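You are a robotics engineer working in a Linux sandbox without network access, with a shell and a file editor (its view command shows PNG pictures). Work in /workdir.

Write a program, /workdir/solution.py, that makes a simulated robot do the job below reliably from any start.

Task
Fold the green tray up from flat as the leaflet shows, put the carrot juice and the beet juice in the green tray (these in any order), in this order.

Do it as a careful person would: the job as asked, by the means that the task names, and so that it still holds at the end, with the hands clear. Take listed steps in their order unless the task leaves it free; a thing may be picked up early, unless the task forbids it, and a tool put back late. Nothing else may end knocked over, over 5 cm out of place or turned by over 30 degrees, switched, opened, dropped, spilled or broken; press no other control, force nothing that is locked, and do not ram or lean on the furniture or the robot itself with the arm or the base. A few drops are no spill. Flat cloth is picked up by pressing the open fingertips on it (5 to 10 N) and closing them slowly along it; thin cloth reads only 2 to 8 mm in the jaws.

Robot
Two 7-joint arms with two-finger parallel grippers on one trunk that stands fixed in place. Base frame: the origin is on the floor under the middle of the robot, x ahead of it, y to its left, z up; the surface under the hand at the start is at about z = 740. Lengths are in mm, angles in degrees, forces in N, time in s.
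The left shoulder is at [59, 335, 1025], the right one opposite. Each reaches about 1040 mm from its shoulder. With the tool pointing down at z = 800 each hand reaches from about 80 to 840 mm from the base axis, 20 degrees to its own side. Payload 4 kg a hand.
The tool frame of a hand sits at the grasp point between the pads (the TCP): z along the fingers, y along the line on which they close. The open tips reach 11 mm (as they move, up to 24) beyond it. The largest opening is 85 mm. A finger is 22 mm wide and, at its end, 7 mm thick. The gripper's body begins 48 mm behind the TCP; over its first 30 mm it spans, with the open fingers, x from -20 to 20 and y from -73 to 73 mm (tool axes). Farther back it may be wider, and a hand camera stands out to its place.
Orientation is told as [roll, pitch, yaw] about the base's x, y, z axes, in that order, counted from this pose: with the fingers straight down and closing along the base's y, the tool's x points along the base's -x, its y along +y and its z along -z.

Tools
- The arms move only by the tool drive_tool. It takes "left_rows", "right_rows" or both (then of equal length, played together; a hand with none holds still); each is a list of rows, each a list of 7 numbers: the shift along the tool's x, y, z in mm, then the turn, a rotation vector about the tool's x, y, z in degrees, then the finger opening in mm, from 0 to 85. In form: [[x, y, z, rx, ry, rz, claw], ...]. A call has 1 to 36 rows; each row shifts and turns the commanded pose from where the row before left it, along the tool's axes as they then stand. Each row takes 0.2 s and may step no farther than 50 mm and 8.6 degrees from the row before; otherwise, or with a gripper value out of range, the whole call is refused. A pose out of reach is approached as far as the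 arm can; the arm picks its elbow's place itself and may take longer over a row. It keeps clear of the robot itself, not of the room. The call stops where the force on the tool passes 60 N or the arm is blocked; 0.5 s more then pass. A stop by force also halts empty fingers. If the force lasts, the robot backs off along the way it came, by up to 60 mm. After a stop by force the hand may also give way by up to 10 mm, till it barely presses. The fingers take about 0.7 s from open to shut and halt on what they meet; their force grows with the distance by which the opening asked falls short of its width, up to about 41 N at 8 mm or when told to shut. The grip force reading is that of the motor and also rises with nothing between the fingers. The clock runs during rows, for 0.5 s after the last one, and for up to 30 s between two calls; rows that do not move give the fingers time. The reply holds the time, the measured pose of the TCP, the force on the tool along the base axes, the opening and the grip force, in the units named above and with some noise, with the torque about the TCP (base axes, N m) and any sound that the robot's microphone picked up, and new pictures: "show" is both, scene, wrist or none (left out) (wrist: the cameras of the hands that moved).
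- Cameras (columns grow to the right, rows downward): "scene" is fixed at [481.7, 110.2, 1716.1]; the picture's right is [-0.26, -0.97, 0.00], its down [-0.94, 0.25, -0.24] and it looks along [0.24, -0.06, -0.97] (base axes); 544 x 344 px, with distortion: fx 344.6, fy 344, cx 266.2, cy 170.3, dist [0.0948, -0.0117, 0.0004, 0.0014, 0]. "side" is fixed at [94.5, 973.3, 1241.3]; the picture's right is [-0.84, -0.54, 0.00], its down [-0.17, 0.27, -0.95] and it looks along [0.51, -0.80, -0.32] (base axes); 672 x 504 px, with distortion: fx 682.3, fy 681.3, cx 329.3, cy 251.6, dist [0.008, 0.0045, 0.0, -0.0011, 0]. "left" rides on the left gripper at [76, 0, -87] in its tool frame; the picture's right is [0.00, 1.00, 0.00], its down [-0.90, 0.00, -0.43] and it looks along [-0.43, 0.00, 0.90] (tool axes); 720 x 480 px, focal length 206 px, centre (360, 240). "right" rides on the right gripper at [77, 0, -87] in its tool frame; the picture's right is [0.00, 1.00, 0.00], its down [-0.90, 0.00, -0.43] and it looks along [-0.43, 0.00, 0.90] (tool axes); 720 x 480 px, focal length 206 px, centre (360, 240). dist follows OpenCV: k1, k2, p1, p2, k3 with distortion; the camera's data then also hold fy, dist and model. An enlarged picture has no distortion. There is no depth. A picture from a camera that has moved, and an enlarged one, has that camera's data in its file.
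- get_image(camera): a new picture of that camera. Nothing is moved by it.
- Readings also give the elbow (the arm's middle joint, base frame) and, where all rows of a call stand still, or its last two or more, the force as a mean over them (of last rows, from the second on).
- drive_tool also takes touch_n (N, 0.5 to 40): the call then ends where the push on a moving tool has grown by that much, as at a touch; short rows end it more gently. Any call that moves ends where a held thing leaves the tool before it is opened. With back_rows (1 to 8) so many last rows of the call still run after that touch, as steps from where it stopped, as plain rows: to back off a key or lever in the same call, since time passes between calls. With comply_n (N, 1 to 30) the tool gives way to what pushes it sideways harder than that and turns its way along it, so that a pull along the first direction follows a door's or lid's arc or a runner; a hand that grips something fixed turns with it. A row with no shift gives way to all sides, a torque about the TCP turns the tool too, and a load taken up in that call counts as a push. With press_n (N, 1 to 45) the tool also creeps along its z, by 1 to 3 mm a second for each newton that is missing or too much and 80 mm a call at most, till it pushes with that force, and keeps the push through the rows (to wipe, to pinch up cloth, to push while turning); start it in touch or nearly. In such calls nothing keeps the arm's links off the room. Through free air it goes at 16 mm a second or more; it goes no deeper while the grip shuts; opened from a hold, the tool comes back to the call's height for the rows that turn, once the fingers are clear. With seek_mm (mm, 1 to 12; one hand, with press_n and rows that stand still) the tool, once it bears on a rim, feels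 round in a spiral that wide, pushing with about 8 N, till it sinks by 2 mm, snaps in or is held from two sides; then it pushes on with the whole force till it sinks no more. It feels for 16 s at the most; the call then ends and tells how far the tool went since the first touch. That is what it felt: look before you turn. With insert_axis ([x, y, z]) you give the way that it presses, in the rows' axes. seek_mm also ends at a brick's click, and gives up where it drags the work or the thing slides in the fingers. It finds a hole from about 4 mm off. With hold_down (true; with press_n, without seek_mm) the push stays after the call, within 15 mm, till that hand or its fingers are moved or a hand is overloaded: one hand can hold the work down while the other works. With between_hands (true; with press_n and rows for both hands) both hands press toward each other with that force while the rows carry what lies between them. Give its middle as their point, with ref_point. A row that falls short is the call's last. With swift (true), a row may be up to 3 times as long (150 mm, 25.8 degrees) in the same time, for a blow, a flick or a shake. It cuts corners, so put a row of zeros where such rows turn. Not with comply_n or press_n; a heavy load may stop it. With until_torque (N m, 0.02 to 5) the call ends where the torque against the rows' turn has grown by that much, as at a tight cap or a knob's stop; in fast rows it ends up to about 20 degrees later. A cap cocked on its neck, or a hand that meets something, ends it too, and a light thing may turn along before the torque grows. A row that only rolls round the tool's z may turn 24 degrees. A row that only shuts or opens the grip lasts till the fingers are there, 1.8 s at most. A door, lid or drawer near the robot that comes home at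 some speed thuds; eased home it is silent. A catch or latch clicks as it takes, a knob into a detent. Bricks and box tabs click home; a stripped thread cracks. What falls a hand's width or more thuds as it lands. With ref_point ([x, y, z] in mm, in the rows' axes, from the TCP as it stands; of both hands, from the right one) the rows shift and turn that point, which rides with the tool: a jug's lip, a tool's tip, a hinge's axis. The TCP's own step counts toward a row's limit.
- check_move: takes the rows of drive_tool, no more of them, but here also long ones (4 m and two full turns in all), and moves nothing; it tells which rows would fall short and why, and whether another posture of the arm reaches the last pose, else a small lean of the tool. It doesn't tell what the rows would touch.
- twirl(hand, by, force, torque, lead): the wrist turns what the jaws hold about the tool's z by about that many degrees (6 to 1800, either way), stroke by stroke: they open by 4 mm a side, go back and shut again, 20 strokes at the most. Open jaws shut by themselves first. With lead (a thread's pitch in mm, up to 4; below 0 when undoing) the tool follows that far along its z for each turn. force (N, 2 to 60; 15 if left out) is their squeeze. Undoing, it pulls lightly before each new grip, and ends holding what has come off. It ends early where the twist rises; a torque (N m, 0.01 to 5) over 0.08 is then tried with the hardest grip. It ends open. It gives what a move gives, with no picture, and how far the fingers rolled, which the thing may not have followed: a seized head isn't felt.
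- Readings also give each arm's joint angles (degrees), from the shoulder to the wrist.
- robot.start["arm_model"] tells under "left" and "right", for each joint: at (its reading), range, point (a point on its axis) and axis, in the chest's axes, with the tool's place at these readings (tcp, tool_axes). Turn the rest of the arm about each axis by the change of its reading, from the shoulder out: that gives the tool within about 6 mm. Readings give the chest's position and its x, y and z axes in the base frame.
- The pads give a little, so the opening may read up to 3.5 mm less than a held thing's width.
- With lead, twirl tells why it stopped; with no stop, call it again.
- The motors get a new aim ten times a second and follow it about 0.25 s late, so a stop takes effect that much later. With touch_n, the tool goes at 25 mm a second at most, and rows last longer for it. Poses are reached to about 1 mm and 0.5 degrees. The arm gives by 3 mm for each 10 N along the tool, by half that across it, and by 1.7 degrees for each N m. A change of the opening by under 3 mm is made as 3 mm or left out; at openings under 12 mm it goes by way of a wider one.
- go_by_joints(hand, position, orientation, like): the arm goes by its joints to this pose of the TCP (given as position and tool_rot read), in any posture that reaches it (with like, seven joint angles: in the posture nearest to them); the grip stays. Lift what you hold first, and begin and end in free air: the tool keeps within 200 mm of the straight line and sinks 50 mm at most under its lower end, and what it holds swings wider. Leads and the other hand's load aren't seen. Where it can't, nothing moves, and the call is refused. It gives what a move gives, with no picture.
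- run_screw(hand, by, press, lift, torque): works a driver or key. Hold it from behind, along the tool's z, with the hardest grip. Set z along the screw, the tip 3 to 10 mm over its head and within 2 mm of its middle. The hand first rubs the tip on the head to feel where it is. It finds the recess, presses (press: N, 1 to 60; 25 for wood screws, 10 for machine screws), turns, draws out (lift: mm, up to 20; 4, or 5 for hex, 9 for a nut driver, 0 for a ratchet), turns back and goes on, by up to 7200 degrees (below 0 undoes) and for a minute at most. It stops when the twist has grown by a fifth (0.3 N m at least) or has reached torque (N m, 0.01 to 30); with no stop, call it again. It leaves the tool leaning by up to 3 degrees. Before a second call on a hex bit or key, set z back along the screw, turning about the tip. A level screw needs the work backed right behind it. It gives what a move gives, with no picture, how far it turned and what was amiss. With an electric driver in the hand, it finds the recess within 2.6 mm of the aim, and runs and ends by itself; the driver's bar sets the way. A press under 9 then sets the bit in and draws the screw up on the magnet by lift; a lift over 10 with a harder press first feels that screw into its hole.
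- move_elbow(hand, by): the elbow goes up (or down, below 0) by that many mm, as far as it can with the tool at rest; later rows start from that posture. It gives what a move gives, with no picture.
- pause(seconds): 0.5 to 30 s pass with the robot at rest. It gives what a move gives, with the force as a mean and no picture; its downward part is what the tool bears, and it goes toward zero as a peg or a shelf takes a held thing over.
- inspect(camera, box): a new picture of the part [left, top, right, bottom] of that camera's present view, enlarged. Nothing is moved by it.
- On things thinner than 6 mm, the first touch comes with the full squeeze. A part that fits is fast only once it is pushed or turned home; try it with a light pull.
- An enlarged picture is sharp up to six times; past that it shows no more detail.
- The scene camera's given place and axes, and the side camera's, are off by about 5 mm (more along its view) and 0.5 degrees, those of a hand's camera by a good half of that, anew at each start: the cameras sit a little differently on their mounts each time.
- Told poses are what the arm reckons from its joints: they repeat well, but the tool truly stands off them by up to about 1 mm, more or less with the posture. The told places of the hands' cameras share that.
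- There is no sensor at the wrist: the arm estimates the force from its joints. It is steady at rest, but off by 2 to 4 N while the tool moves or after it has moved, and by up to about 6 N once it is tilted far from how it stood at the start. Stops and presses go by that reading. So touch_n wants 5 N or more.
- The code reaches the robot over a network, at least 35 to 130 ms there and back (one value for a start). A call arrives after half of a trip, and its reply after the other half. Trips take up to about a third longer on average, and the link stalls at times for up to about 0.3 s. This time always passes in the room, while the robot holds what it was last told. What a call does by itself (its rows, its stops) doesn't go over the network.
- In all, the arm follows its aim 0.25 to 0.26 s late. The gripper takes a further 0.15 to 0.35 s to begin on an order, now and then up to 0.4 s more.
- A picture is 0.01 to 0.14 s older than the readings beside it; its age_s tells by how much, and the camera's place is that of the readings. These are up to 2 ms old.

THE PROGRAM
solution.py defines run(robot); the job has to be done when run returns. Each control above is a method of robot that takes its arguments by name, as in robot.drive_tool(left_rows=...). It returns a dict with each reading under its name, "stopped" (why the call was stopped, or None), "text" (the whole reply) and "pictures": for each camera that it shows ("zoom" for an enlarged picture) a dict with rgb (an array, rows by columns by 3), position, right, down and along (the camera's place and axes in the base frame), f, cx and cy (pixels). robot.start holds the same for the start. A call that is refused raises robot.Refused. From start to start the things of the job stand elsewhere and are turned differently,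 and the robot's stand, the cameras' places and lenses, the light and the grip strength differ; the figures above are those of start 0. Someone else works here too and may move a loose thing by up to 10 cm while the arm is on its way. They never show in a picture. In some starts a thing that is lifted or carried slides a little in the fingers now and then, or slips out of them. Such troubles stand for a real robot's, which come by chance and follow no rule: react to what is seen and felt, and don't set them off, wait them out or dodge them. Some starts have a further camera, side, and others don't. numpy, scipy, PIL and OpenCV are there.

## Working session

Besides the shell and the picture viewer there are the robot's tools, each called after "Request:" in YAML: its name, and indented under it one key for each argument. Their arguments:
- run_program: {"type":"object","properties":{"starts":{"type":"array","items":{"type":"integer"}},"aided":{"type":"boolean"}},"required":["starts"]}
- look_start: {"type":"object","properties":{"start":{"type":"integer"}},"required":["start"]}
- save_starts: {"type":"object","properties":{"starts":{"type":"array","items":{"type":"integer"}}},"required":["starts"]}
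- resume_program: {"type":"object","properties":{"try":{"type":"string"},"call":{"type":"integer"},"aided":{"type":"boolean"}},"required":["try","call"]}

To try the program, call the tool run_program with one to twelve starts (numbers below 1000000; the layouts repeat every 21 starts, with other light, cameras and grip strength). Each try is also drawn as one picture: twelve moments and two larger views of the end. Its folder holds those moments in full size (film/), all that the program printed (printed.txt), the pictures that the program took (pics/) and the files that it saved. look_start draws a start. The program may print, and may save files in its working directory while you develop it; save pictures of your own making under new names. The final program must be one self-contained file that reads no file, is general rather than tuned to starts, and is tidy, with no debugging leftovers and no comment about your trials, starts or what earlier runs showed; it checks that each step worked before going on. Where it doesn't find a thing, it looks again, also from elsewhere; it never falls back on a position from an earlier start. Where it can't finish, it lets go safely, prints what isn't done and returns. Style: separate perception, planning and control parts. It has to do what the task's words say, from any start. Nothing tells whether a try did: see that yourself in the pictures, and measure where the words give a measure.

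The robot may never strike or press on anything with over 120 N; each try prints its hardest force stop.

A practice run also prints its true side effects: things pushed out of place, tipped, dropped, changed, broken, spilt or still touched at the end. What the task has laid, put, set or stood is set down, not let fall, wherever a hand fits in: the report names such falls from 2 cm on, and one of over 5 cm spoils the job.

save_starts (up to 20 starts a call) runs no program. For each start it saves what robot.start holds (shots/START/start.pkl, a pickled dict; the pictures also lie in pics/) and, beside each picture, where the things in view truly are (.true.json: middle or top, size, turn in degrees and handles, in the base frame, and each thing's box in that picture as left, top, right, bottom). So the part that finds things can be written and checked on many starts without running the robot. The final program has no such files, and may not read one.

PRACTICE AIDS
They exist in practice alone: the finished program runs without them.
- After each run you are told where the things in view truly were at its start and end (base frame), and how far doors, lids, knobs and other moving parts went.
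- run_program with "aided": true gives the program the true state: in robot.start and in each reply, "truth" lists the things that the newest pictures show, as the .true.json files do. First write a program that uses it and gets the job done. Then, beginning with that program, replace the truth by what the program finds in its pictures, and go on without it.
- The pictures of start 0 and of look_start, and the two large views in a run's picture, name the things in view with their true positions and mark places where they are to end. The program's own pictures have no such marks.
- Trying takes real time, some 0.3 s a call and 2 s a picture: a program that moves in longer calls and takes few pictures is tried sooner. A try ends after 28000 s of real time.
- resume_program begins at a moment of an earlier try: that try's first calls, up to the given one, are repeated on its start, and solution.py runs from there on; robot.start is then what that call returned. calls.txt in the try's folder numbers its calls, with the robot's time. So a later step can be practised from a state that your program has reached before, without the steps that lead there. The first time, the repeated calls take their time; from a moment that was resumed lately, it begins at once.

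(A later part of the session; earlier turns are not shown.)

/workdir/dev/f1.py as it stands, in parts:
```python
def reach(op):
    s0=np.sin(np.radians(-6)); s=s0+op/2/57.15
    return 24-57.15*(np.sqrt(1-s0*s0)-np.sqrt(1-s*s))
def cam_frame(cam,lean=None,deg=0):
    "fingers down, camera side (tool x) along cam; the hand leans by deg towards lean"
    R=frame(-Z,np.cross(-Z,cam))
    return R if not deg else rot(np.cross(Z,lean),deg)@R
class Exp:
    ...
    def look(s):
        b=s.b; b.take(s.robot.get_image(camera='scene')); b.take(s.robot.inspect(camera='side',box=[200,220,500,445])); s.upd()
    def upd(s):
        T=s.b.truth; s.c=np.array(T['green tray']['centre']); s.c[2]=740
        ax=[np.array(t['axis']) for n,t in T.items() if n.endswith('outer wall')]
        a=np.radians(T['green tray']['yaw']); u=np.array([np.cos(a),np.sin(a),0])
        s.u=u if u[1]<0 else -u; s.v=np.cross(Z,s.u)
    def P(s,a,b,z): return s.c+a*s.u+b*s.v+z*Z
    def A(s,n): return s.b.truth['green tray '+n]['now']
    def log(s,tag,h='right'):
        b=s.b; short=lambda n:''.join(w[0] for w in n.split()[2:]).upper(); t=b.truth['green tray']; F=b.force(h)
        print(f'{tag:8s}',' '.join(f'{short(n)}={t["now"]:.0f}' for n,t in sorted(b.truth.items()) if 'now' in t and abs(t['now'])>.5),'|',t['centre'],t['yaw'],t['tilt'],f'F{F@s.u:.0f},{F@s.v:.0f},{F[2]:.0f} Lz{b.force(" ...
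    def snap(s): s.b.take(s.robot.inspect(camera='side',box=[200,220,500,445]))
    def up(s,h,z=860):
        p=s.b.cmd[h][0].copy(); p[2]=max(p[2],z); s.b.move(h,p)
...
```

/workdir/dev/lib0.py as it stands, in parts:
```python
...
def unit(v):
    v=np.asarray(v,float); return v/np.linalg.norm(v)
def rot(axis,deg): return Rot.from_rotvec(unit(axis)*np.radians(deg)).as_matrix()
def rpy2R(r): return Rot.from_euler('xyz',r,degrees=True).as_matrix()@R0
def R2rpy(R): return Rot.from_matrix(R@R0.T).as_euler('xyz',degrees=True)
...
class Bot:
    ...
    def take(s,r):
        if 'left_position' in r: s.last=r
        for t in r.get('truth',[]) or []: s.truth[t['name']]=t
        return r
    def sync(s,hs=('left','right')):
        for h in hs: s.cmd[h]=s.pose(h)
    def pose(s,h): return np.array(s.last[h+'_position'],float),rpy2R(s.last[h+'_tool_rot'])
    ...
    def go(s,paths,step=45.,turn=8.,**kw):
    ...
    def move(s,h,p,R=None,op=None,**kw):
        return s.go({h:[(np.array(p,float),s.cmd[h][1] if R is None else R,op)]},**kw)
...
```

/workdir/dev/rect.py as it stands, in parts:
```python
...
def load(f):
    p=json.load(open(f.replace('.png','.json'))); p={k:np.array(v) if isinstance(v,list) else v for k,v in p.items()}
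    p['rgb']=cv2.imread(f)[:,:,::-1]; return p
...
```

View /workdir/m_lay0.png

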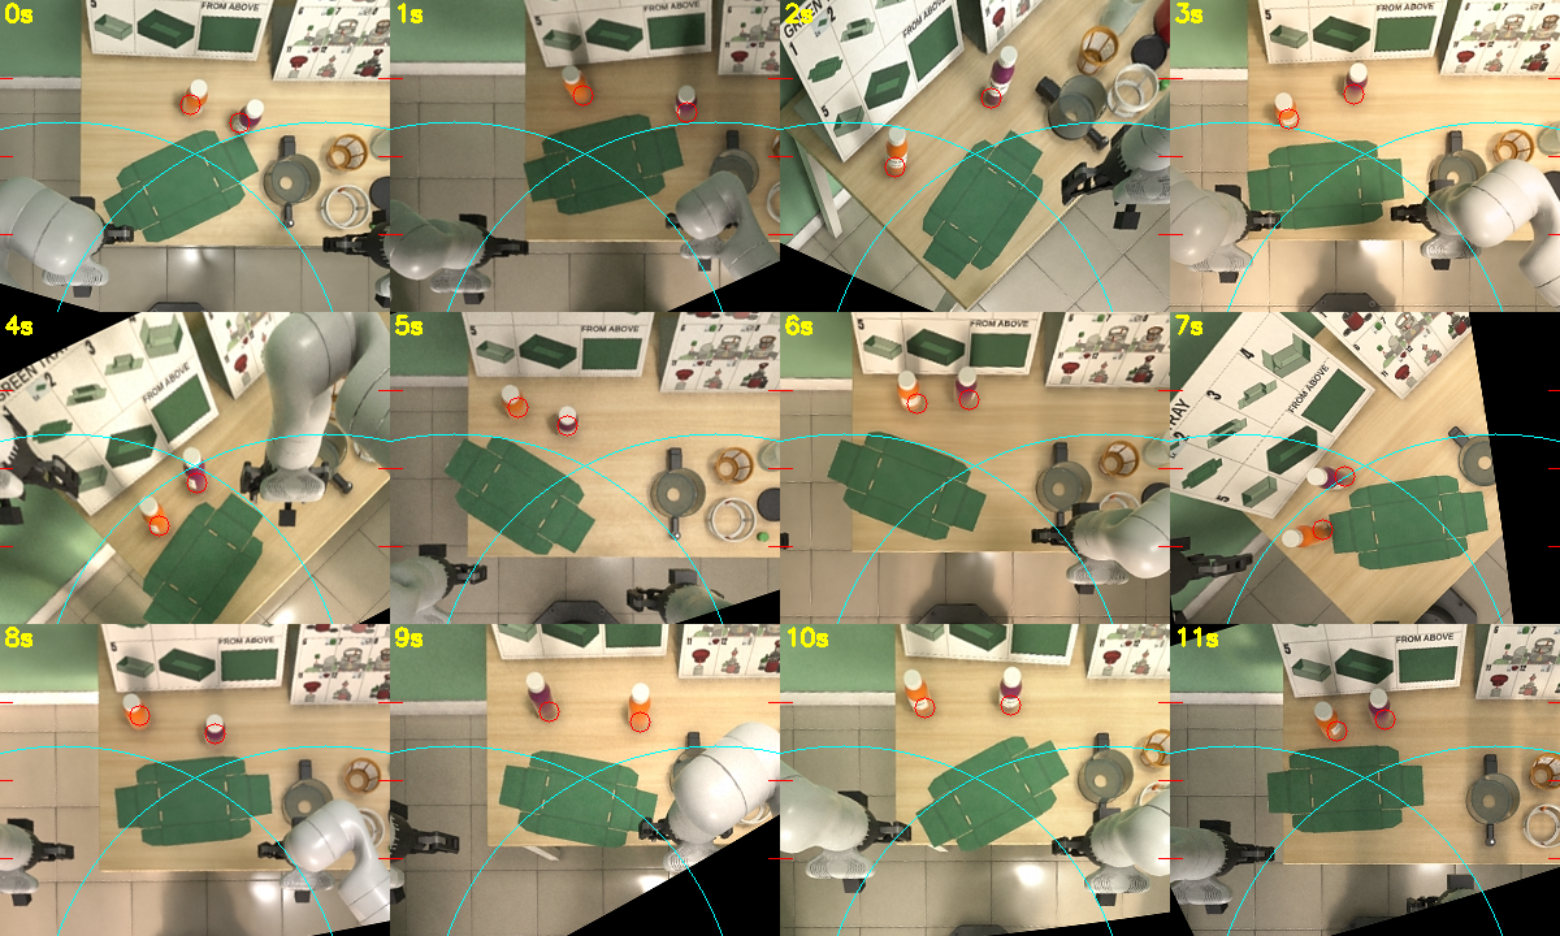

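View /workdir/m_lay1.png

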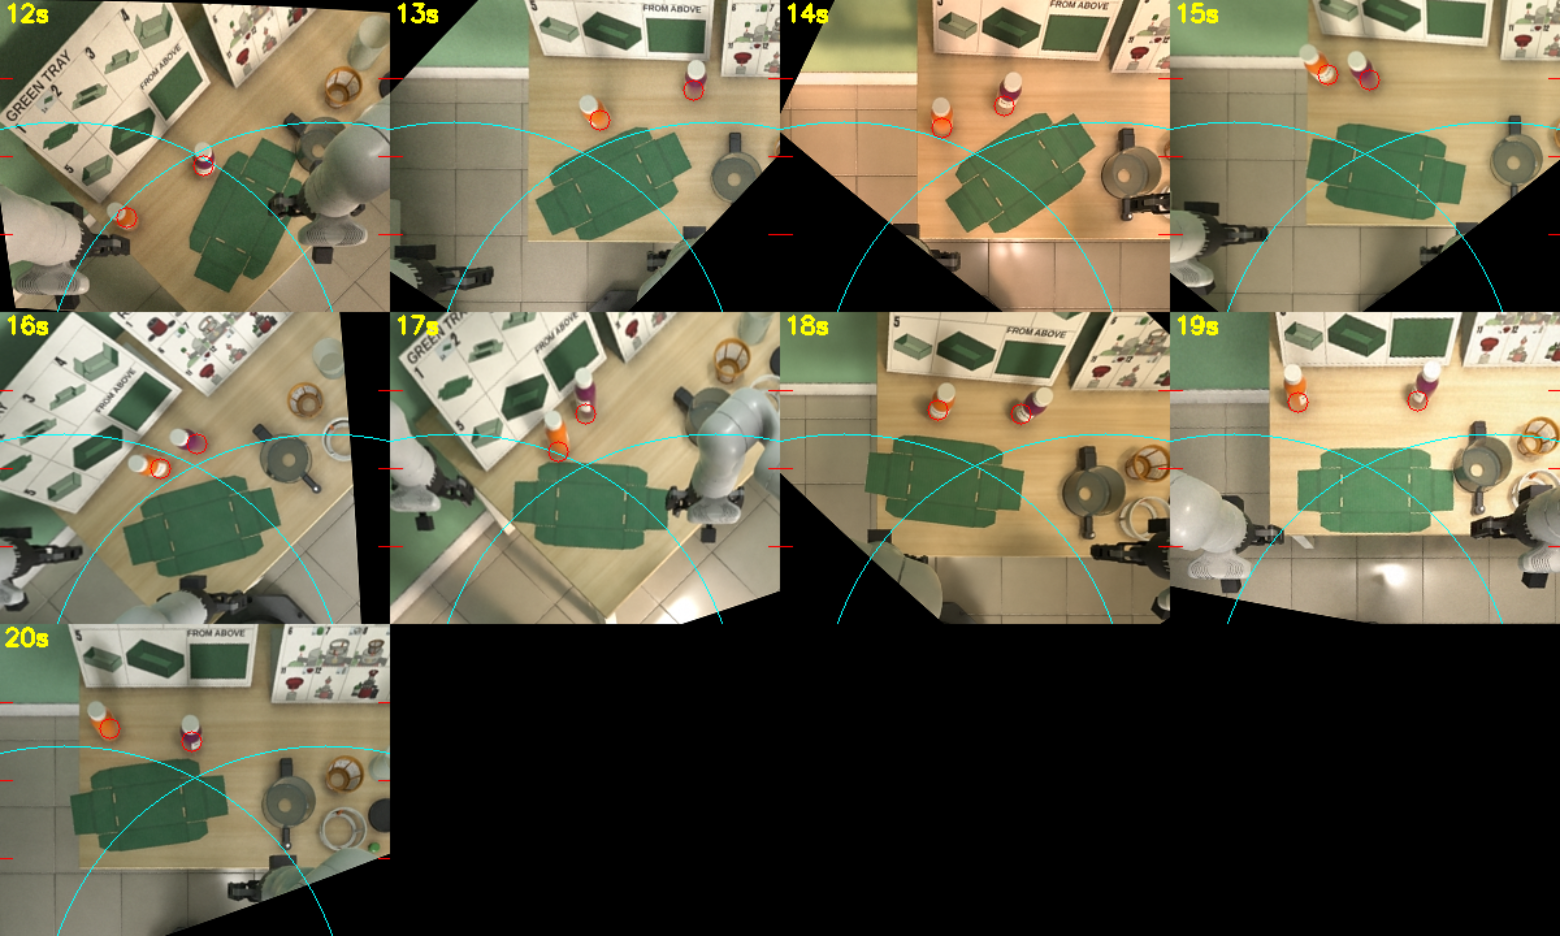

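```bash
cd /workdir; python - <<'E'
import json,pickle
for n in range(21):
    T={t['name']:t for t in json.load(open(f'shots/{n}/pics/000_scene.true.json'))['things']}
    s=pickle.load(open(f'shots/{n}/start.pkl','rb'))
    print(n,T['green tray']['size'],T['green tray']['foot_top_z'],[T[k]['size'] for k in('carrot juice','beet juice') if k in T],s['chest position'],s['left_position'],s['right_position'])
E
cat > dev/f2.py <<'E'
SH={'left':np.array([60,333,1025.]),'right':np.array([60,-333,1025.])}
def wrist_roll(h,p,R,sw=15):
    W=p-R[:,2]*309.5; d=W-SH[h]; L=min(np.linalg.norm(d),734); n=unit(d)
    a=(421**2-314**2+L*L)/(2*L); r=np.sqrt(421**2-a*a); up=unit(Z-n*n[2])
    E=SH[h]+a*n+r*(rot(n,-sw if h=='left' else sw)@up); f=unit(W-E)
    return np.degrees(np.arctan2(f@R[:,1],f@R[:,0]))
def split(R):
    z=R[:,2]; ax=np.cross(-Z,z); s=np.linalg.norm(ax); rv=ax/s*np.arctan2(s,-z[2]) if s>1e-9 else ax*0
    x=Rot.from_rotvec(-rv).as_matrix()@R[:,0]; return rv,np.arctan2(x[1],x[0])
def join(rv,a): return Rot.from_rotvec(rv).as_matrix()@cam_frame(np.array([np.cos(a),np.sin(a),0]))
def swing(h,p0,R0_,p1,R1):
    (r0,a0),(r1,a1)=split(R0_),split(R1); d=(a1-a0+np.pi)%(2*np.pi)-np.pi; best=None
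    for dd in (d,d-2*np.pi*np.sign(d)):
        n=max(2,int(abs(np.degrees(dd))/7.5)+1)
        path=[(p0+(p1-p0)*t,join(r0+(r1-r0)*t,a0+dd*t)) for t in np.linspace(0,1,n+1)]
        j=np.unwrap(np.radians([wrist_roll(h,*w) for w in path])); m=np.abs(j).max()
        if best is None or m<best[0]-1e-3: best=(m,path[1:])
    return best[1]
class Exp2(Exp):
    def fly(s,h,p,R,op,z=900):
        b=s.b; p0,R0_=b.cmd[h]; a=p0.copy(); a[2]=max(a[2],z); c=np.array(p,float); c[2]=max(c[2],z)
        sw=swing(h,a,R0_,c,R); b.go({h:[(a,R0_)]+[(*w,op) for w in sw]+[(p,R)]})
    def park(s,h):
        b=s.b; p0,R=b.cmd[h]; a=p0.copy(); a[2]=max(a[2],900); sg=1 if h=='left' else -1
        b.go({h:[(a,R),(np.array([520,sg*260,930.]),R)]})
    def hold2(s,h,p,R,op=0,depth=15):
        b=s.b; o=-R[:,2]*reach(op)
        s.fly(h,p+o+70*Z,R,op); b.move(h,p+o+12*Z); b.move(h,p+o+(5-depth)*Z,step=4); s.upd()
        print('   j',h,b.last[h+'_joint angles'],'pred',round(wrist_roll(h,*b.pose(h))))
    def slideto(s,h,c,yaw):
        b=s.b; R=cam_frame(-s.v); o=Z*reach(85); d=np.array([*c,740.])-s.c
        da=yaw-np.degrees(np.arctan2(s.u[1],s.u[0])); R1=rot(Z,da)@R
        s.fly(h,s.P(0,0,60)+o,R,85); b.move(h,s.P(0,0,8)+o); q=s.P(0,0,-3)+o
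        b.go({h:[(q,R),(q,R),(q,R),(q+d,R1),(q+d,R1),(q+d,R1),(q+d+20*Z,R1),(q+d+60*Z,R1)]},step=8,turn=3); s.upd()
    def lift(s,h,name,out,hinge,L,at,cam,first_to=4.5,pushes=(3,4),to=29):
        b=s.b; R=cam_frame(cam); o=Z*reach(20)
        W=lambda r,z:(s.c+at+out*(hinge+r+11)+z*Z+o,R)
        s.fly(h,W(L+5,75)[0],R,20); b.go({h:[W(L+5,8)]}); print('   j',h,b.last[h+'_joint angles'],'pred',round(wrist_roll(h,*b.pose(h))))
        for k in range(8):
            s.upd(); first=k==0; push=pushes[0] if first else pushes[1]
            b.go({h:[W(L+3.5,-1.5),W(L+3.5,-1.5),W(L-push,-1.5)]},step=3); s.log('push',h)
            b.go({h:[W(L-push,first_to)]},step=2); s.log('lift',h)
            arc=lambda a:W((L-push)*np.cos(np.radians(a)),(L-.5)*np.sin(np.radians(a))-max(0,a-35)/4)
            if not first:
                da=170/L
                b.go({h:[arc(a) for a in np.arange(400/L,to+.1,da)]},step=3.2); s.log('arc',h)
                if s.A(name)>to*.55: return W,arc
            b.go({h:[W(L+3.5,6)]},step=4)
        raise RuntimeError('no lift')
    def wall2(s,h,name,sg,cam,at,top=160):
        b=s.b; W,arc=s.lift(h,name,sg*s.v,55.7,51.5,at*s.u,cam)
        b.go({h:[arc(a) for a in range(35,91,5)]},step=6); s.log('90',h)
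        over=lambda a:W(38*np.cos(np.radians(a)),38*np.sin(np.radians(a))+1-np.cos(np.radians(a)))
        b.go({h:[over(a) for a in list(range(100,top,10))+[top]]},step=8); s.log('over',h)
        b.go({h:[over(a) for a in range(top-10,99,-10)]+[W(10,38),W(20,45),W(25,75)]},step=12); s.log('free',h)
    def ear(s,h,su,sv,R,top=140,z=18,rad=33):
        b=s.b; o=Z*reach(0); s.upd()
        H=s.P(su*88.3,sv*(55.7+7),0); e0=su*s.u; e1=-sv*s.v
        def W(a,zz=z,gap=0):
            d=e0*np.cos(np.radians(a))+e1*np.sin(np.radians(a)); n=-e0*np.sin(np.radians(a))+e1*np.cos(np.radians(a))
            sup=11*abs(n@R[:,0])+7*abs(n@R[:,1])
            return (H+d*rad-n*(sup+1+gap)+zz*Z+o,R)
        s.fly(h,W(0,65,16)[0],R,0,z=840); b.go({h:[W(0,z,16)]})
        for lo,hi in ((0,45),(45,90),(90,top)):
            b.go({h:[W(a) for a in np.linspace(lo,hi,5)]},step=10); s.log(f'ear{hi}',h)
        b.go({h:[W(a) for a in np.linspace(top,55,6)]+[W(50,65)]},step=15); s.log('earfree',h)
E
cat > dev/s2.py <<'E'
def run(robot):
    e=Exp2(robot); b=e.b
    e.slideto('left',(570,30),-90); e.log('slid')
    RL=cam_frame(-e.v,-e.u,35)
    e.hold2('left',e.P(-28,22,0),RL); e.log('hold')
    e.wall2('right','front wall',-1,-e.v,20,155)
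    e.park('right'); e.upd()
    e.hold2('left',e.P(-28,-20,0),RL); e.log('hold')
    e.wall2('right','back wall',1,-e.v,20,155)
    e.park('right'); e.look()
    e.hold2('left',e.P(-35,0,0),cam_frame(e.u,-e.u,25),op=30,depth=12); e.log('hold'); e.snap()
    R=cam_frame(-e.v)
    e.ear('right',1,-1,R); e.ear('right',1,1,R); e.up('right'); e.look(); e.log('end')
E
dev/mk.sh dev/lib0.py dev/f1.py dev/f2.py dev/s2.py 2>&1 || true; cat dev/mk.sh; wc -l solution.py
```

```text
0 [181.0, 112.0, 2.0] [740.0, 742.0] [[52.0, 52.0, 132.0], [52.0, 52.0, 132.0]] [0.0, 0.0, 1024.8] [497.8, 218.2, 1040.4] [482.3, -251.1, 1028.5]
1 [181.0, 112.0, 2.0] [740.0, 742.0] [[52.0, 52.0, 132.0], [52.0, 52.0, 132.0]] [-0.2, 0.1, 1024.7] [448.2, 101.3, 1073.9] [503.6, -290.6, 987.1]
2 [181.0, 112.0, 2.0] [740.0, 742.0] [[52.0, 52.0, 132.0], [52.0, 52.0, 132.0]] [0.0, -0.0, 1024.7] [301.2, 578.6, 1071.8] [438.8, -136.7, 1062.0]
3 [181.0, 112.0, 2.0] [740.0, 742.0] [[52.0, 52.0, 132.0], [52.0, 52.0, 132.0]] [-0.1, -0.1, 1024.5] [520.6, 252.8, 1028.0] [535.9, -93.2, 977.6]
4 [181.0, 112.0, 2.0] [740.0, 742.0] [[52.0, 52.0, 132.0], [52.0, 52.0, 132.0]] [0.0, 0.0, 1024.7] [495.2, 223.9, 1044.1] [511.3, -185.5, 1001.9]
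5 [181.0, 112.0, 2.0] [740.0, 742.0] [[52.0, 52.0, 132.0], [52.0, 52.0, 132.0]] [0.1, 0.1, 1024.6] [477.6, 259.4, 1007.2] [441.4, -128.4, 1043.4]
6 [181.0, 112.0, 2.0] [740.0, 742.0] [[52.0, 52.0, 132.0], [52.0, 52.0, 132.0]] [0.1, 0.1, 1024.7] [508.9, 396.7, 1044.0] [518.2, -164.9, 981.8]
7 [181.0, 112.0, 2.0] [740.0, 742.0] [[52.0, 52.0, 132.0], [52.0, 52.0, 132.0]] [-0.0, 0.1, 1024.7] [516.7, 168.7, 980.3] [412.8, -203.4, 1078.9]
8 [181.0, 112.0, 2.0] [740.0, 742.0] [[52.0, 52.0, 132.0], [52.0, 52.0, 132.0]] [-0.1, 0.1, 1024.7] [500.6, 283.9, 1059.9] [502.1, -206.3, 1039.9]
9 [181.0, 112.0, 2.0] [740.0, 742.0] [[52.0, 52.0, 132.0], [52.0, 52.0, 132.0]] [0.3, 0.2, 1024.9] [485.8, 244.0, 1035.2] [505.7, -199.4, 1030.1]
10 [181.0, 112.0, 2.0] [740.0, 742.0] [[52.0, 52.0, 132.0], [52.0, 52.0, 132.0]] [0.0, 0.1, 1024.8] [517.8, 164.1, 1028.2] [496.0, -222.7, 1011.2]
11 [181.0, 112.0, 2.0] [740.0, 742.0] [[52.0, 52.0, 132.0], [52.0, 52.0, 132.0]] [-0.0, 0.0, 1024.7] [505.4, 199.1, 993.1] [422.2, -181.6, 1067.3]
12 [181.0, 112.0, 2.0] [740.0, 742.0] [[52.0, 52.0, 132.0], [52.0, 52.0, 132.0]] [0.1, -0.1, 1024.9] [432.3, 156.2, 1074.4] [500.2, -213.0, 1047.6]
13 [181.0, 112.0, 2.0] [740.0, 742.0] [[52.0, 52.0, 132.0], [52.0, 52.0, 132.0]] [-0.2, -0.1, 1024.9] [442.6, 123.7, 1056.4] [471.3, -270.7, 1056.3]
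14 [181.0, 112.0, 2.0] [740.0, 742.0] [[52.0, 52.0, 132.0], [52.0, 52.0, 132.0]] [0.2, 0.0, 1024.6] [444.5, 117.6, 1078.3] [537.3, -323.5, 1008.5]
15 [181.0, 112.0, 2.0] [740.0, 742.0] [[52.0, 52.0, 132.0], [52.0, 52.0, 132.0]] [-0.0, 0.1, 1024.8] [513.8, 177.9, 984.2] [484.4, -246.9, 1040.4]
16 [181.0, 112.0, 2.0] [740.0, 742.0] [[52.0, 52.0, 132.0], [52.0, 52.0, 132.0]] [0.2, -0.1, 1024.8] [512.1, 181.5, 1009.7] [433.3, -154.1, 1050.9]
17 [181.0, 112.0, 2.0] [740.0, 742.0] [[52.0, 52.0, 132.0], [52.0, 52.0, 132.0]] [-0.2, 0.0, 1024.8] [510.2, 278.0, 977.2] [483.0, -249.6, 994.9]
18 [181.0, 112.0, 2.0] [740.0, 742.0] [[52.0, 52.0, 132.0], [52.0, 52.0, 132.0]] [-0.1, 0.0, 1024.6] [490.5, 233.2, 1049.6] [507.7, -194.1, 1012.5]
19 [181.0, 112.0, 2.0] [740.0, 742.0] [[52.0, 52.0, 132.0], [52.0, 52.0, 132.0]] [-0.2, 0.1, 1024.8] [487.9, 239.1, 993.7] [494.4, -224.1, 1019.3]
20 [181.0, 112.0, 2.0] [740.0, 742.0] [[52.0, 52.0, 132.0], [52.0, 52.0, 132.0]] [-0.1, 0.1, 1024.8] [498.7, 380.3, 1077.2] [440.7, -131.0, 1059.1]
cat: dev/lib0.py: No such file or directory
cat: dev/f1.py: No such file or directory
cat: dev/f2.py: No such file or directory
cat: dev/s2.py: No such file or directory
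#!/bin/bash
cd /workdir/dev; cat "$@" > /workdir/solution.py
0 solution.py
```

```bash
cd /workdir; dev/mk.sh lib0.py f1.py f2.py s2.py; wc -l solution.py
```

```text
218 solution.py
```

Request:
run_program:
  starts: [8]
  aided: true

```text
start 8: the program ran to its end; ended at 112 s after 56 calls; force stops 0; side effects: none; picture: runs/017_start8/film.png
truly, at the start (base frame, mm): green tray middle [658.0, 7.0, 741.0], turned -85.0 degrees; carrot juice middle [866.0, 142.0, 806.0], turned 97.0 degrees; green tray inside top [662.0, 7.0, 742.0], turned -85.0 degrees; beet juice middle [817.0, -51.0, 806.0], turned 156.0 degrees; juicing bowl middle [640.0, -279.0, 776.0], turned 0.0 degrees; green tray right front ear middle [588.0, -113.0, 741.0], turned to -0.0 degrees (shut 90.0, open 0.0); green tray right inner wall middle [673.0, -166.0, 741.0], turned to -0.0 degrees (shut 90.0, open 0.0); green tray right wall top middle [671.0, -138.0, 741.0], turned to -0.0 degrees (shut 90.0, open 0.0); wiper cage middle [575.0, -413.0, 765.0], turned -90.0 degrees; green tray right outer wall middle [668.0, -110.0, 741.0], turned to 0.0 degrees (shut 90.0, open 0.0); green tray left inner wall middle [643.0, 179.0, 741.0], turned to -0.0 degrees (shut 90.0, open 0.0); green tray left front ear middle [568.0, 112.0, 741.0], turned to -0.0 degrees (shut 90.0, open 0.0); green tray front wall middle [576.0, 0.0, 741.0], turned to -0.0 degrees (shut 90.0, open 0.0); green tray left wall top middle [646.0, 151.0, 741.0], turned to -0.0 degrees (shut 90.0, open 0.0); green tray left outer wall middle [648.0, 123.0, 741.0], turned to 0.0 degrees (shut 90.0, open 0.0); cone strainer middle [706.0, -412.0, 768.0], turned -90.0 degrees
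truly, at the end (base frame, mm): green tray middle [575.0, 79.0, 741.0], turned -85.0 degrees; carrot juice middle [866.0, 142.0, 806.0], turned 97.0 degrees; green tray inside top [579.0, 80.0, 742.0], turned -85.0 degrees; beet juice middle [817.0, -51.0, 806.0], turned 156.0 degrees; green tray back wall middle [638.0, 85.0, 766.0], turned to 73.1 degrees (shut 90.0, open 0.0); green tray front wall middle [512.0, 74.0, 766.0], turned to 73.9 degrees (shut 90.0, open 0.0); green tray right back ear middle [647.0, -28.0, 764.0], turned to 0.1 degrees (shut 90.0, open 0.0); green tray right outer wall middle [585.0, -37.0, 741.0], turned to 0.0 degrees (shut 90.0, open 0.0); green tray right front ear middle [520.0, -38.0, 764.0], turned to -5.1 degrees (shut 90.0, open 0.0); green tray left outer wall middle [565.0, 196.0, 741.0], turned to 0.0 degrees (shut 90.0, open 0.0); green tray left back ear middle [628.0, 197.0, 764.0], turned to -0.8 degrees (shut 90.0, open 0.0); green tray left front ear middle [500.0, 186.0, 764.0], turned to -5.7 degrees (shut 90.0, open 0.0); green tray right wall top middle [587.0, -65.0, 741.0], turned to -0.0 degrees (shut 90.0, open 0.0); green tray left wall top middle [562.0, 224.0, 741.0], turned to -0.0 degrees (shut 90.0, open 0.0); green tray right inner wall middle [589.0, -93.0, 741.0], turned to -0.0 degrees (shut 90.0, open 0.0); green tray left inner wall middle [560.0, 252.0, 741.0], turned to -0.0 degrees (shut 90.0, open 0.0)
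truly, parts that move: green tray right front ear turns from 90 (shut) to 0 (open) degrees: -0 at the start, -16.1 to -0 on the way, -5.1 at the end; green tray right inner wall turns from 90 (shut) to 0 (open) degrees: -0 at the start, -0 to -0 on the way, -0 at the end; green tray right wall top turns from 90 (shut) to 0 (open) degrees: -0 at the start, -0 to -0 on the way, -0 at the end; green tray right outer wall turns from 90 (shut) to 0 (open) degrees: 0 at the start, 0 to 0 on the way, 0 at the end; green tray left inner wall turns from 90 (shut) to 0 (open) degrees: -0 at the start, -0 to -0 on the way, -0 at the end; green tray left front ear turns from 90 (shut) to 0 (open) degrees: -0 at the start, -16.1 to 0.1 on the way, -5.7 at the end; green tray front wall turns from 90 (shut) to 0 (open) degrees: -0 at the start, -0 to 146.9 on the way, 73.9 at the end; green tray left wall top turns from 90 (shut) to 0 (open) degrees: -0 at the start, -0 to -0 on the way, -0 at the end
 pred 158
hold     FW=74 LFE=-6 RFE=-6 | [587.0, 22.0, 741.0] -88.0 0 F-2,-1,-1 Lz24 Rz-1
  SHORT ['right hand out of reach, approached as far as the arm can: row 9 (row 9: joint 4 at its end (1 is at the shoulder); short by 23.0 mm and 0.0 degrees)']
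   j right [26.4, 84.7, -30.1, 3.7, 29.8, 92.1, 153.7] pred 154
push     FW=74 LFE=-6 RFE=-6 | [587.0, 21.0, 741.0] -88.0 0 F-2,5,3 Lz24 Rz3
lift     BW=4 FW=74 LFE=-6 RFE=-6 | [587.0, 21.0, 741.0] -88.0 0 F-2,5,-0 Lz24 Rz-0
push     BW=1 FW=74 LFE=-6 RFE=-6 | [586.0, 21.0, 741.0] -88.0 0 F-2,6,0 Lz24 Rz0
lift     BW=6 FW=74 LFE=-6 RFE=-6 | [586.0, 21.0, 741.0] -88.0 0 F-2,5,-1 Lz24 Rz-1
arc      BW=29 FW=74 LFE=-6 RFE=-6 | [586.0, 21.0, 741.0] -88.0 0 F-2,5,-1 Lz24 Rz-1
90       BW=90 FW=74 LFE=-6 RFE=-6 | [586.0, 21.0, 741.0] -88.0 0 F-1,3,1 Lz24 Rz1
over     BW=144 FW=74 LBE=-10 LFE=-6 RBE=-10 RFE=-6 | [586.0, 21.0, 741.0] -88.0 0 F-1,3,8 Lz23 Rz8
free     BW=73 FW=74 LBE=-1 LFE=-6 RBE=-1 RFE=-6 | [586.0, 21.0, 741.0] -88.0 0 F-2,-1,-1 Lz24 Rz-1
  SHORT ['left hand out of reach, approached as far as the arm can: row 14 (row 14: joint 7 at its end (1 is at the shoulder); short by 0.0 mm and 6.0 degrees)']
  SHORT ['left hand out of reach, approached as far as the arm can: row 1 (row 1: joint 7 at its end (1 is at the shoulder); short by 33.0 mm and 0.0 degrees)']
   j left [-22.7, 102.9, -109.2, 91.4, 92.1, 79.1, 175.1] pred 105
hold     BW=73 FW=74 LBE=-1 LFE=-6 RBE=-1 RFE=-6 | [586.0, 22.0, 741.0] -88.0 0 F-2,-1,1 Lz0 Rz1
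ear45    BW=73 FW=74 LBE=-1 LFE=-6 RBE=-1 RFE=-5 | [602.0, 24.0, 741.0] -79.0 0 F-1,-1,-1 Lz0 Rz-1
ear90    BW=73 FW=74 LBE=-1 LFE=-6 RBE=-1 RFE=-5 | [615.0, 34.0, 741.0] -75.0 0 F-1,-1,-0 Lz0 Rz-0
ear140   BW=73 FW=74 LBE=-1 LFE=-6 RBE=-1 RFE=-5 | [616.0, 57.0, 741.0] -76.0 0 F-0,-0,1 Lz0 Rz1
earfree  BW=73 FW=74 LBE=-1 LFE=-6 RBE=-1 RFE=-5 | [617.0, 57.0, 741.0] -76.0 0 F-2,-0,1 Lz0 Rz1
  SHORT ['right hand out of reach, approached as far as the arm can: row 7 (row 7: joint 4 at its end (1 is at the shoulder); short by 9.0 mm and 0.0 degrees)']
ear45    BW=73 FW=74 LBE=-1 LFE=-6 RFE=-5 | [601.0, 55.0, 741.0] -84.0 0 F-2,1,0 Lz0 Rz0
ear90    BW=73 FW=74 LBE=-1 LFE=-6 RFE=-5 | [586.0, 61.0, 741.0] -89.0 0 F0,0,0 Lz0 Rz0
ear140   BW=73 FW=74 LBE=-1 LFE=-6 RFE=-5 | [575.0, 79.0, 741.0] -85.0 0 F-0,-2,0 Lz0 Rz0
earfree  BW=73 FW=74 LBE=-1 LFE=-6 RFE=-5 | [575.0, 79.0, 741.0] -85.0 0 F-1,-0,1 Lz0 Rz1
end      BW=73 FW=74 LBE=-1 LFE=-6 RFE=-5 | [575.0, 79.0, 741.0] -85.0 0 F-1,-0,-0 Lz0 Rz-0
```

```bash
cd /workdir; cut -c1-200 runs/017_start8/printed.txt | head -24; cut -c1-170 runs/017_start8/calls.txt | head -12
```

```text
slid      | [584.0, 21.0, 741.0] -88.0 0 F0,-1,0 Lz-2 Rz0
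   j left [-16.9, 69.2, -51.6, 83.9, 21.8, 34.0, 155.4] pred 163
hold      | [584.0, 21.0, 741.0] -88.0 0 F-0,-1,0 Lz20 Rz0
   j right [17.7, 53.5, -37.6, 89.7, 39.3, 50.9, 112.1] pred 125
push      | [586.0, 21.0, 741.0] -88.0 0 F-1,-6,1 Lz19 Rz1
lift     FW=5 | [586.0, 21.0, 741.0] -88.0 0 F-1,-3,-2 Lz19 Rz-2
push      | [587.0, 21.0, 741.0] -88.0 0 F-1,-6,1 Lz19 Rz1
lift     FW=5 | [588.0, 21.0, 741.0] -88.0 0 F-1,-6,-2 Lz18 Rz-2
arc      FW=28 | [588.0, 21.0, 741.0] -88.0 0 F-0,-4,-1 Lz18 Rz-1
90       FW=90 | [588.0, 21.0, 741.0] -88.0 0 F-2,-3,1 Lz18 Rz1
over     FW=147 LFE=-16 RFE=-16 | [588.0, 21.0, 741.0] -88.0 0 F1,-7,9 Lz18 Rz9
free     FW=74 LFE=-6 RFE=-6 | [588.0, 21.0, 741.0] -88.0 0 F-2,1,-0 Lz18 Rz-0
   j left [-18.0, 66.6, -51.0, 92.5, 22.9, 28.0, 152.5] pred 158
hold     FW=74 LFE=-6 RFE=-6 | [587.0, 22.0, 741.0] -88.0 0 F-2,-1,-1 Lz24 Rz-1
  SHORT ['right hand out of reach, approached as far as the arm can: row 9 (row 9: joint 4 at its end (1 is at the shoulder); short by 23.0 mm and 0.0 degrees)']
   j right [26.4, 84.7, -30.1, 3.7, 29.8, 92.1, 153.7] pred 154
push     FW=74 LFE=-6 RFE=-6 | [587.0, 21.0, 741.0] -88.0 0 F-2,5,3 Lz24 Rz3
lift     BW=4 FW=74 LFE=-6 RFE=-6 | [587.0, 21.0, 741.0] -88.0 0 F-2,5,-0 Lz24 Rz-0
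push     BW=1 FW=74 LFE=-6 RFE=-6 | [586.0, 21.0, 741.0] -88.0 0 F-2,6,0 Lz24 Rz0
lift     BW=6 FW=74 LFE=-6 RFE=-6 | [586.0, 21.0, 741.0] -88.0 0 F-2,5,-1 Lz24 Rz-1
arc      BW=29 FW=74 LFE=-6 RFE=-6 | [586.0, 21.0, 741.0] -88.0 0 F-2,5,-1 Lz24 Rz-1
90       BW=90 FW=74 LFE=-6 RFE=-6 | [586.0, 21.0, 741.0] -88.0 0 F-1,3,1 Lz24 Rz1
over     BW=144 FW=74 LBE=-10 LFE=-6 RBE=-10 RFE=-6 | [586.0, 21.0, 741.0] -88.0 0 F-1,3,8 Lz23 Rz8
free     BW=73 FW=74 LBE=-1 LFE=-6 RBE=-1 RFE=-6 | [586.0, 21.0, 741.0] -88.0 0 F-2,-1,-1 Lz24 Rz-1
1 0.1 s get_image
2 0.2 s inspect
3 3.2 s drive_tool
4 4.2 s drive_tool
5 10.1 s drive_tool
6 12.9 s drive_tool
7 13.9 s drive_tool
8 15.8 s drive_tool
9 18.4 s drive_tool
10 19.4 s drive_tool
11 21.6 s drive_tool
12 22.9 s drive_tool
```

View /workdir/runs/017_start8/film.png

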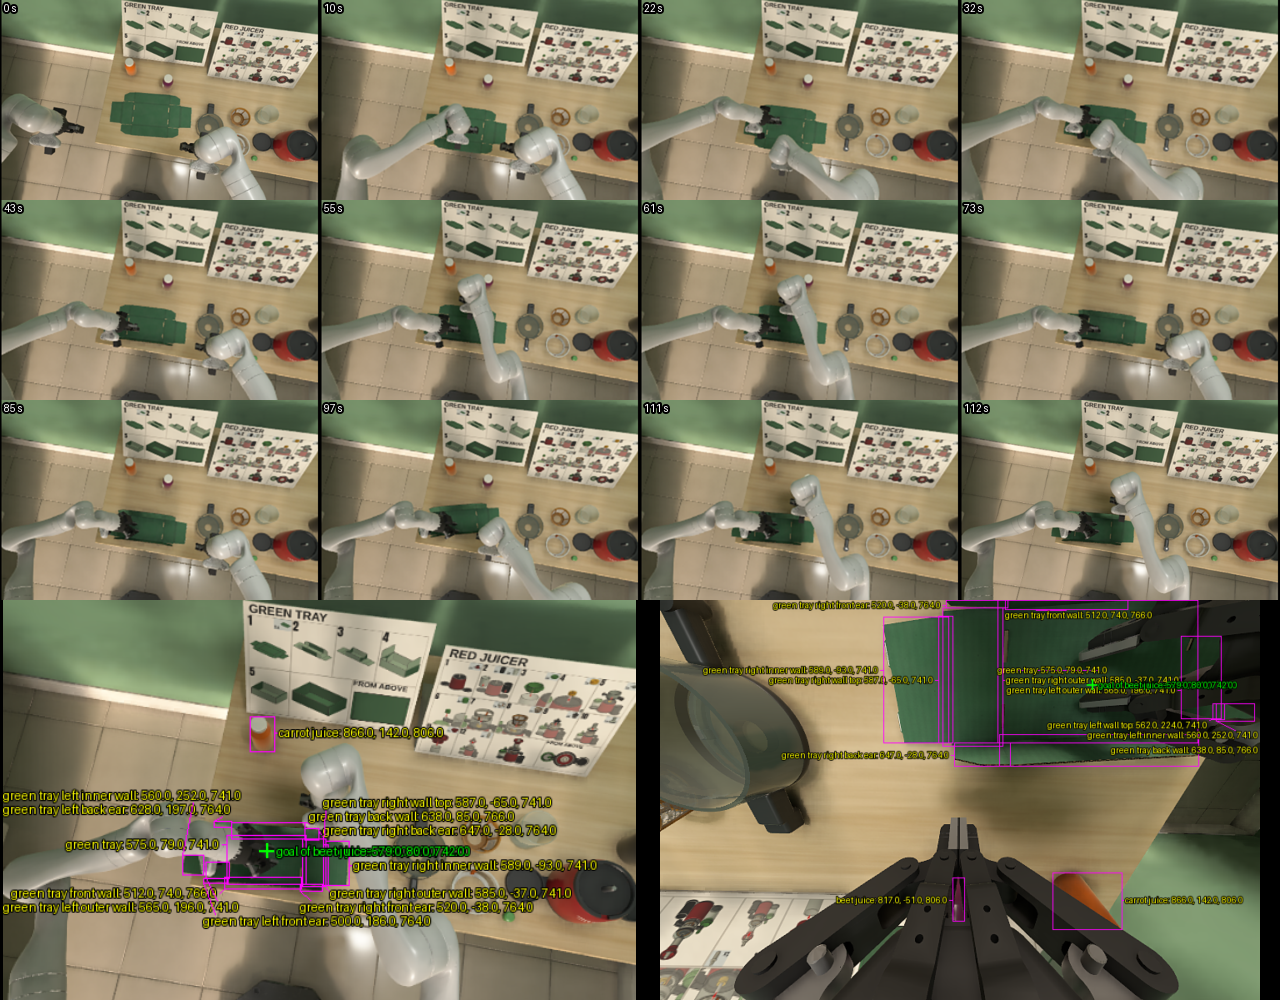

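```bash
cd /workdir; cat > dev/kin.py <<'E'
SHOULDER=np.array([60.,333.,1025.]); UPPER,FORE,HAND=421.,314.,309.5
LIMITS=np.array([175,126,175,145,175,117,175.])
MIRROR=np.array([1.,-1.,1.])
def nrm(v): return v/np.maximum(np.linalg.norm(v,axis=-1,keepdims=True),1e-9)
def dot(a,b): return (a*b).sum(-1)
def signed(a,b,ax): return np.degrees(np.arctan2(dot(np.cross(a,b),ax),dot(a,b)))
def joints_for(hand,p,R,swivel):
    y,z=R[...,1],R[...,2]
    if hand=='right': p,y,z=p*MIRROR,-y*MIRROR,z*MIRROR
    d=p-z*HAND-SHOULDER; L=np.linalg.norm(d,axis=-1,keepdims=True); n=d/L; spare=UPPER+FORE-L[...,0]
    L=np.minimum(L,UPPER+FORE-.5)
    a=(UPPER**2-FORE**2+L*L)/(2*L); up=nrm(Z-n*n[...,2:]); s=np.radians(swivel)
    e=a*n+np.sqrt(np.maximum(UPPER**2-a*a,0))*(np.cos(s)*up+np.sin(s)*np.cross(up,n))
    u=e/UPPER; f=nrm(L*n-e); a2=nrm(np.cross(Z,u)); a4=nrm(np.cross(u,f)); a6=nrm(np.cross(f,z))
    ang=lambda a,b:np.degrees(np.arccos(np.clip(dot(a,b),-1,1)))
    q=np.stack([-np.degrees(np.arctan2(u[...,1],u[...,0])),ang(u,Z),signed(a2,a4,u),ang(u,f),signed(a4,a6,f),ang(f,z),signed(a6,-y,z)],-1)
    return q,spare
def best_posture(hand,poses):
    P=np.array([w[0] for w in poses]); R=np.array([w[1] for w in poses]); best=None
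    for sw in range(0,61,10):
        q,sp=joints_for(hand,P,R,sw); m=(LIMITS-np.abs(q)).min()
        if np.abs(q[:,6]-q[0,6]).max()>180: m=-1
        sc=min(m,30,q[:,5].min())-abs(sw-20)*.1
        if best is None or sc>best[0]: best=(sc,sw,q[0],sp.min())
    return best
E
cat > dev/f3.py <<'E'
class Exp3(Exp2):
    def fly(s,h,p,R,op,z=900,keys=()):
        b=s.b; p0,R0_=b.cmd[h]; a=p0.copy(); a[2]=max(a[2],z); c=np.array(p,float); c[2]=max(c[2],z)
        sc,sw,q,sp=best_posture(h,[(c,R),(p,R),*keys])
        if sp<10:
            d=unit((SHOULDER*(MIRROR if h=='right' else 1)-c)*[1,1,0]); c=c+d*(15-sp); sc,sw,q,sp=best_posture(h,[(c,R),(p,R),*keys])
        cur=np.array(b.last[h+'_joint angles'])
        if np.abs(cur-q)[[2,4,6]].max()>45:
            b.go({h:[(a,R0_,op)]}); t=b.last['clock']
            r=b.take(s.robot.go_by_joints(hand=h,position=[*map(float,c)],orientation=[*map(float,R2rpy(R))],like=[*map(float,q)])); b.sync((h,))
            print(f'   gbj {h} {r["clock"]-t:.1f}s sw{sw} sc{sc:.0f} sp{sp:.0f}',q,r[h+'_joint angles'],r['stopped'])
            b.go({h:[(p,R,op)]})
        else: b.go({h:[(a,R0_),(c,R,op),(p,R)]})
E
cat > dev/s2.py <<'E'
def run(robot):
    e=Exp3(robot); b=e.b
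    e.slideto('left',(545,30),-90); e.log('slid')
    RL=cam_frame(-e.v,-e.u,35)
    e.hold2('left',e.P(-28,22,0),RL); e.log('hold')
    e.wall2('right','front wall',-1,-e.v,20,155)
    e.park('right'); e.upd()
    e.hold2('left',e.P(-28,-20,0),RL); e.log('hold')
    e.wall2('right','back wall',1,-e.v,20,155)
    e.park('right'); e.look()
    e.hold2('left',e.P(-35,0,0),cam_frame(e.u,-e.u,25),op=30,depth=12); e.log('hold'); e.snap()
    R=cam_frame(-e.v)
    e.ear('right',1,-1,R); e.ear('right',1,1,R); e.up('right'); e.look(); e.log('end')
E
sed -i "s/; s.log('push',h)//; s/; s.log('lift',h)//" dev/f2.py
dev/mk.sh lib0.py f1.py kin.py f2.py f3.py s2.py; python - <<'E'
exec(open('/workdir/solution.py').read())
import pickle
for n in (0,8):
    s=pickle.load(open(f'/workdir/shots/{n}/start.pkl','rb'))
    for h in('left','right'):
        for sw in (0,15,30): print(h,sw,joints_for(h,np.array(s[h+'_position']),rpy2R(s[h+'_tool_rot']),sw))
        print(s[h+'_joint angles'])
E
```

```text
left 0 (array([ 14.7,  20.3,   0. ,  82.6,   0. ,  77. , 165.3]), np.float64(178.2820331303683))
left 15 (array([ -7.3,  22.7, -33. ,  82.6,  12.4,  78.2, 153.8]), np.float64(178.2820331303683))
left 30 (array([-20.9,  28.7, -57.7,  82.6,  24.3,  81.8, 143. ]), np.float64(178.2820331303683))
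[-12.3, 25.3, -41.0, 81.6, 16.6, 79.1, 151.0]
right 0 (array([ 11. ,  17.7,   0. ,  88.5,   0. ,  73.6, 169. ]), np.float64(203.43846884140316))
right 15 (array([-14.8,  20.6, -36.5,  88.5,  12.5,  74.9, 156.8]), np.float64(203.43846884140316))
right 30 (array([-29.1,  27.3, -61.7,  88.5,  24.4,  78.7, 145.2]), np.float64(203.43846884140316))
[-33.2, 37.1, -77.0, 87.1, 36.2, 84.5, 135.4]
left 0 (array([  6.4,  18.6,   0. ,  81.3,  -0. ,  80.1, 173.6]), np.float64(173.19361908365192))
left 15 (array([-17. ,  21.2, -34.5,  81.3,  11.9,  81.3, 162.4]), np.float64(173.19361908365192))
left 30 (array([-30.8,  27.3, -59.6,  81.3,  23.3,  84.6, 151.7]), np.float64(173.19361908365192))
[-24.2, 25.0, -46.9, 80.1, 18.0, 82.7, 157.7]
right 0 (array([ 16. ,  21.3,   0. ,  81.2,   0. ,  77.4, 164.3]), np.float64(172.62796174817674))
right 15 (array([ -4.9,  23.6, -31.9,  81.2,  12.5,  78.6, 153. ]), np.float64(172.62796174817674))
right 30 (array([-18.2,  29.4, -56.4,  81.2,  24.4,  82.1, 142.4]), np.float64(172.62796174817674))
[-15.7, 29.3, -51.5, 80.1, 22.8, 81.3, 144.8]
```

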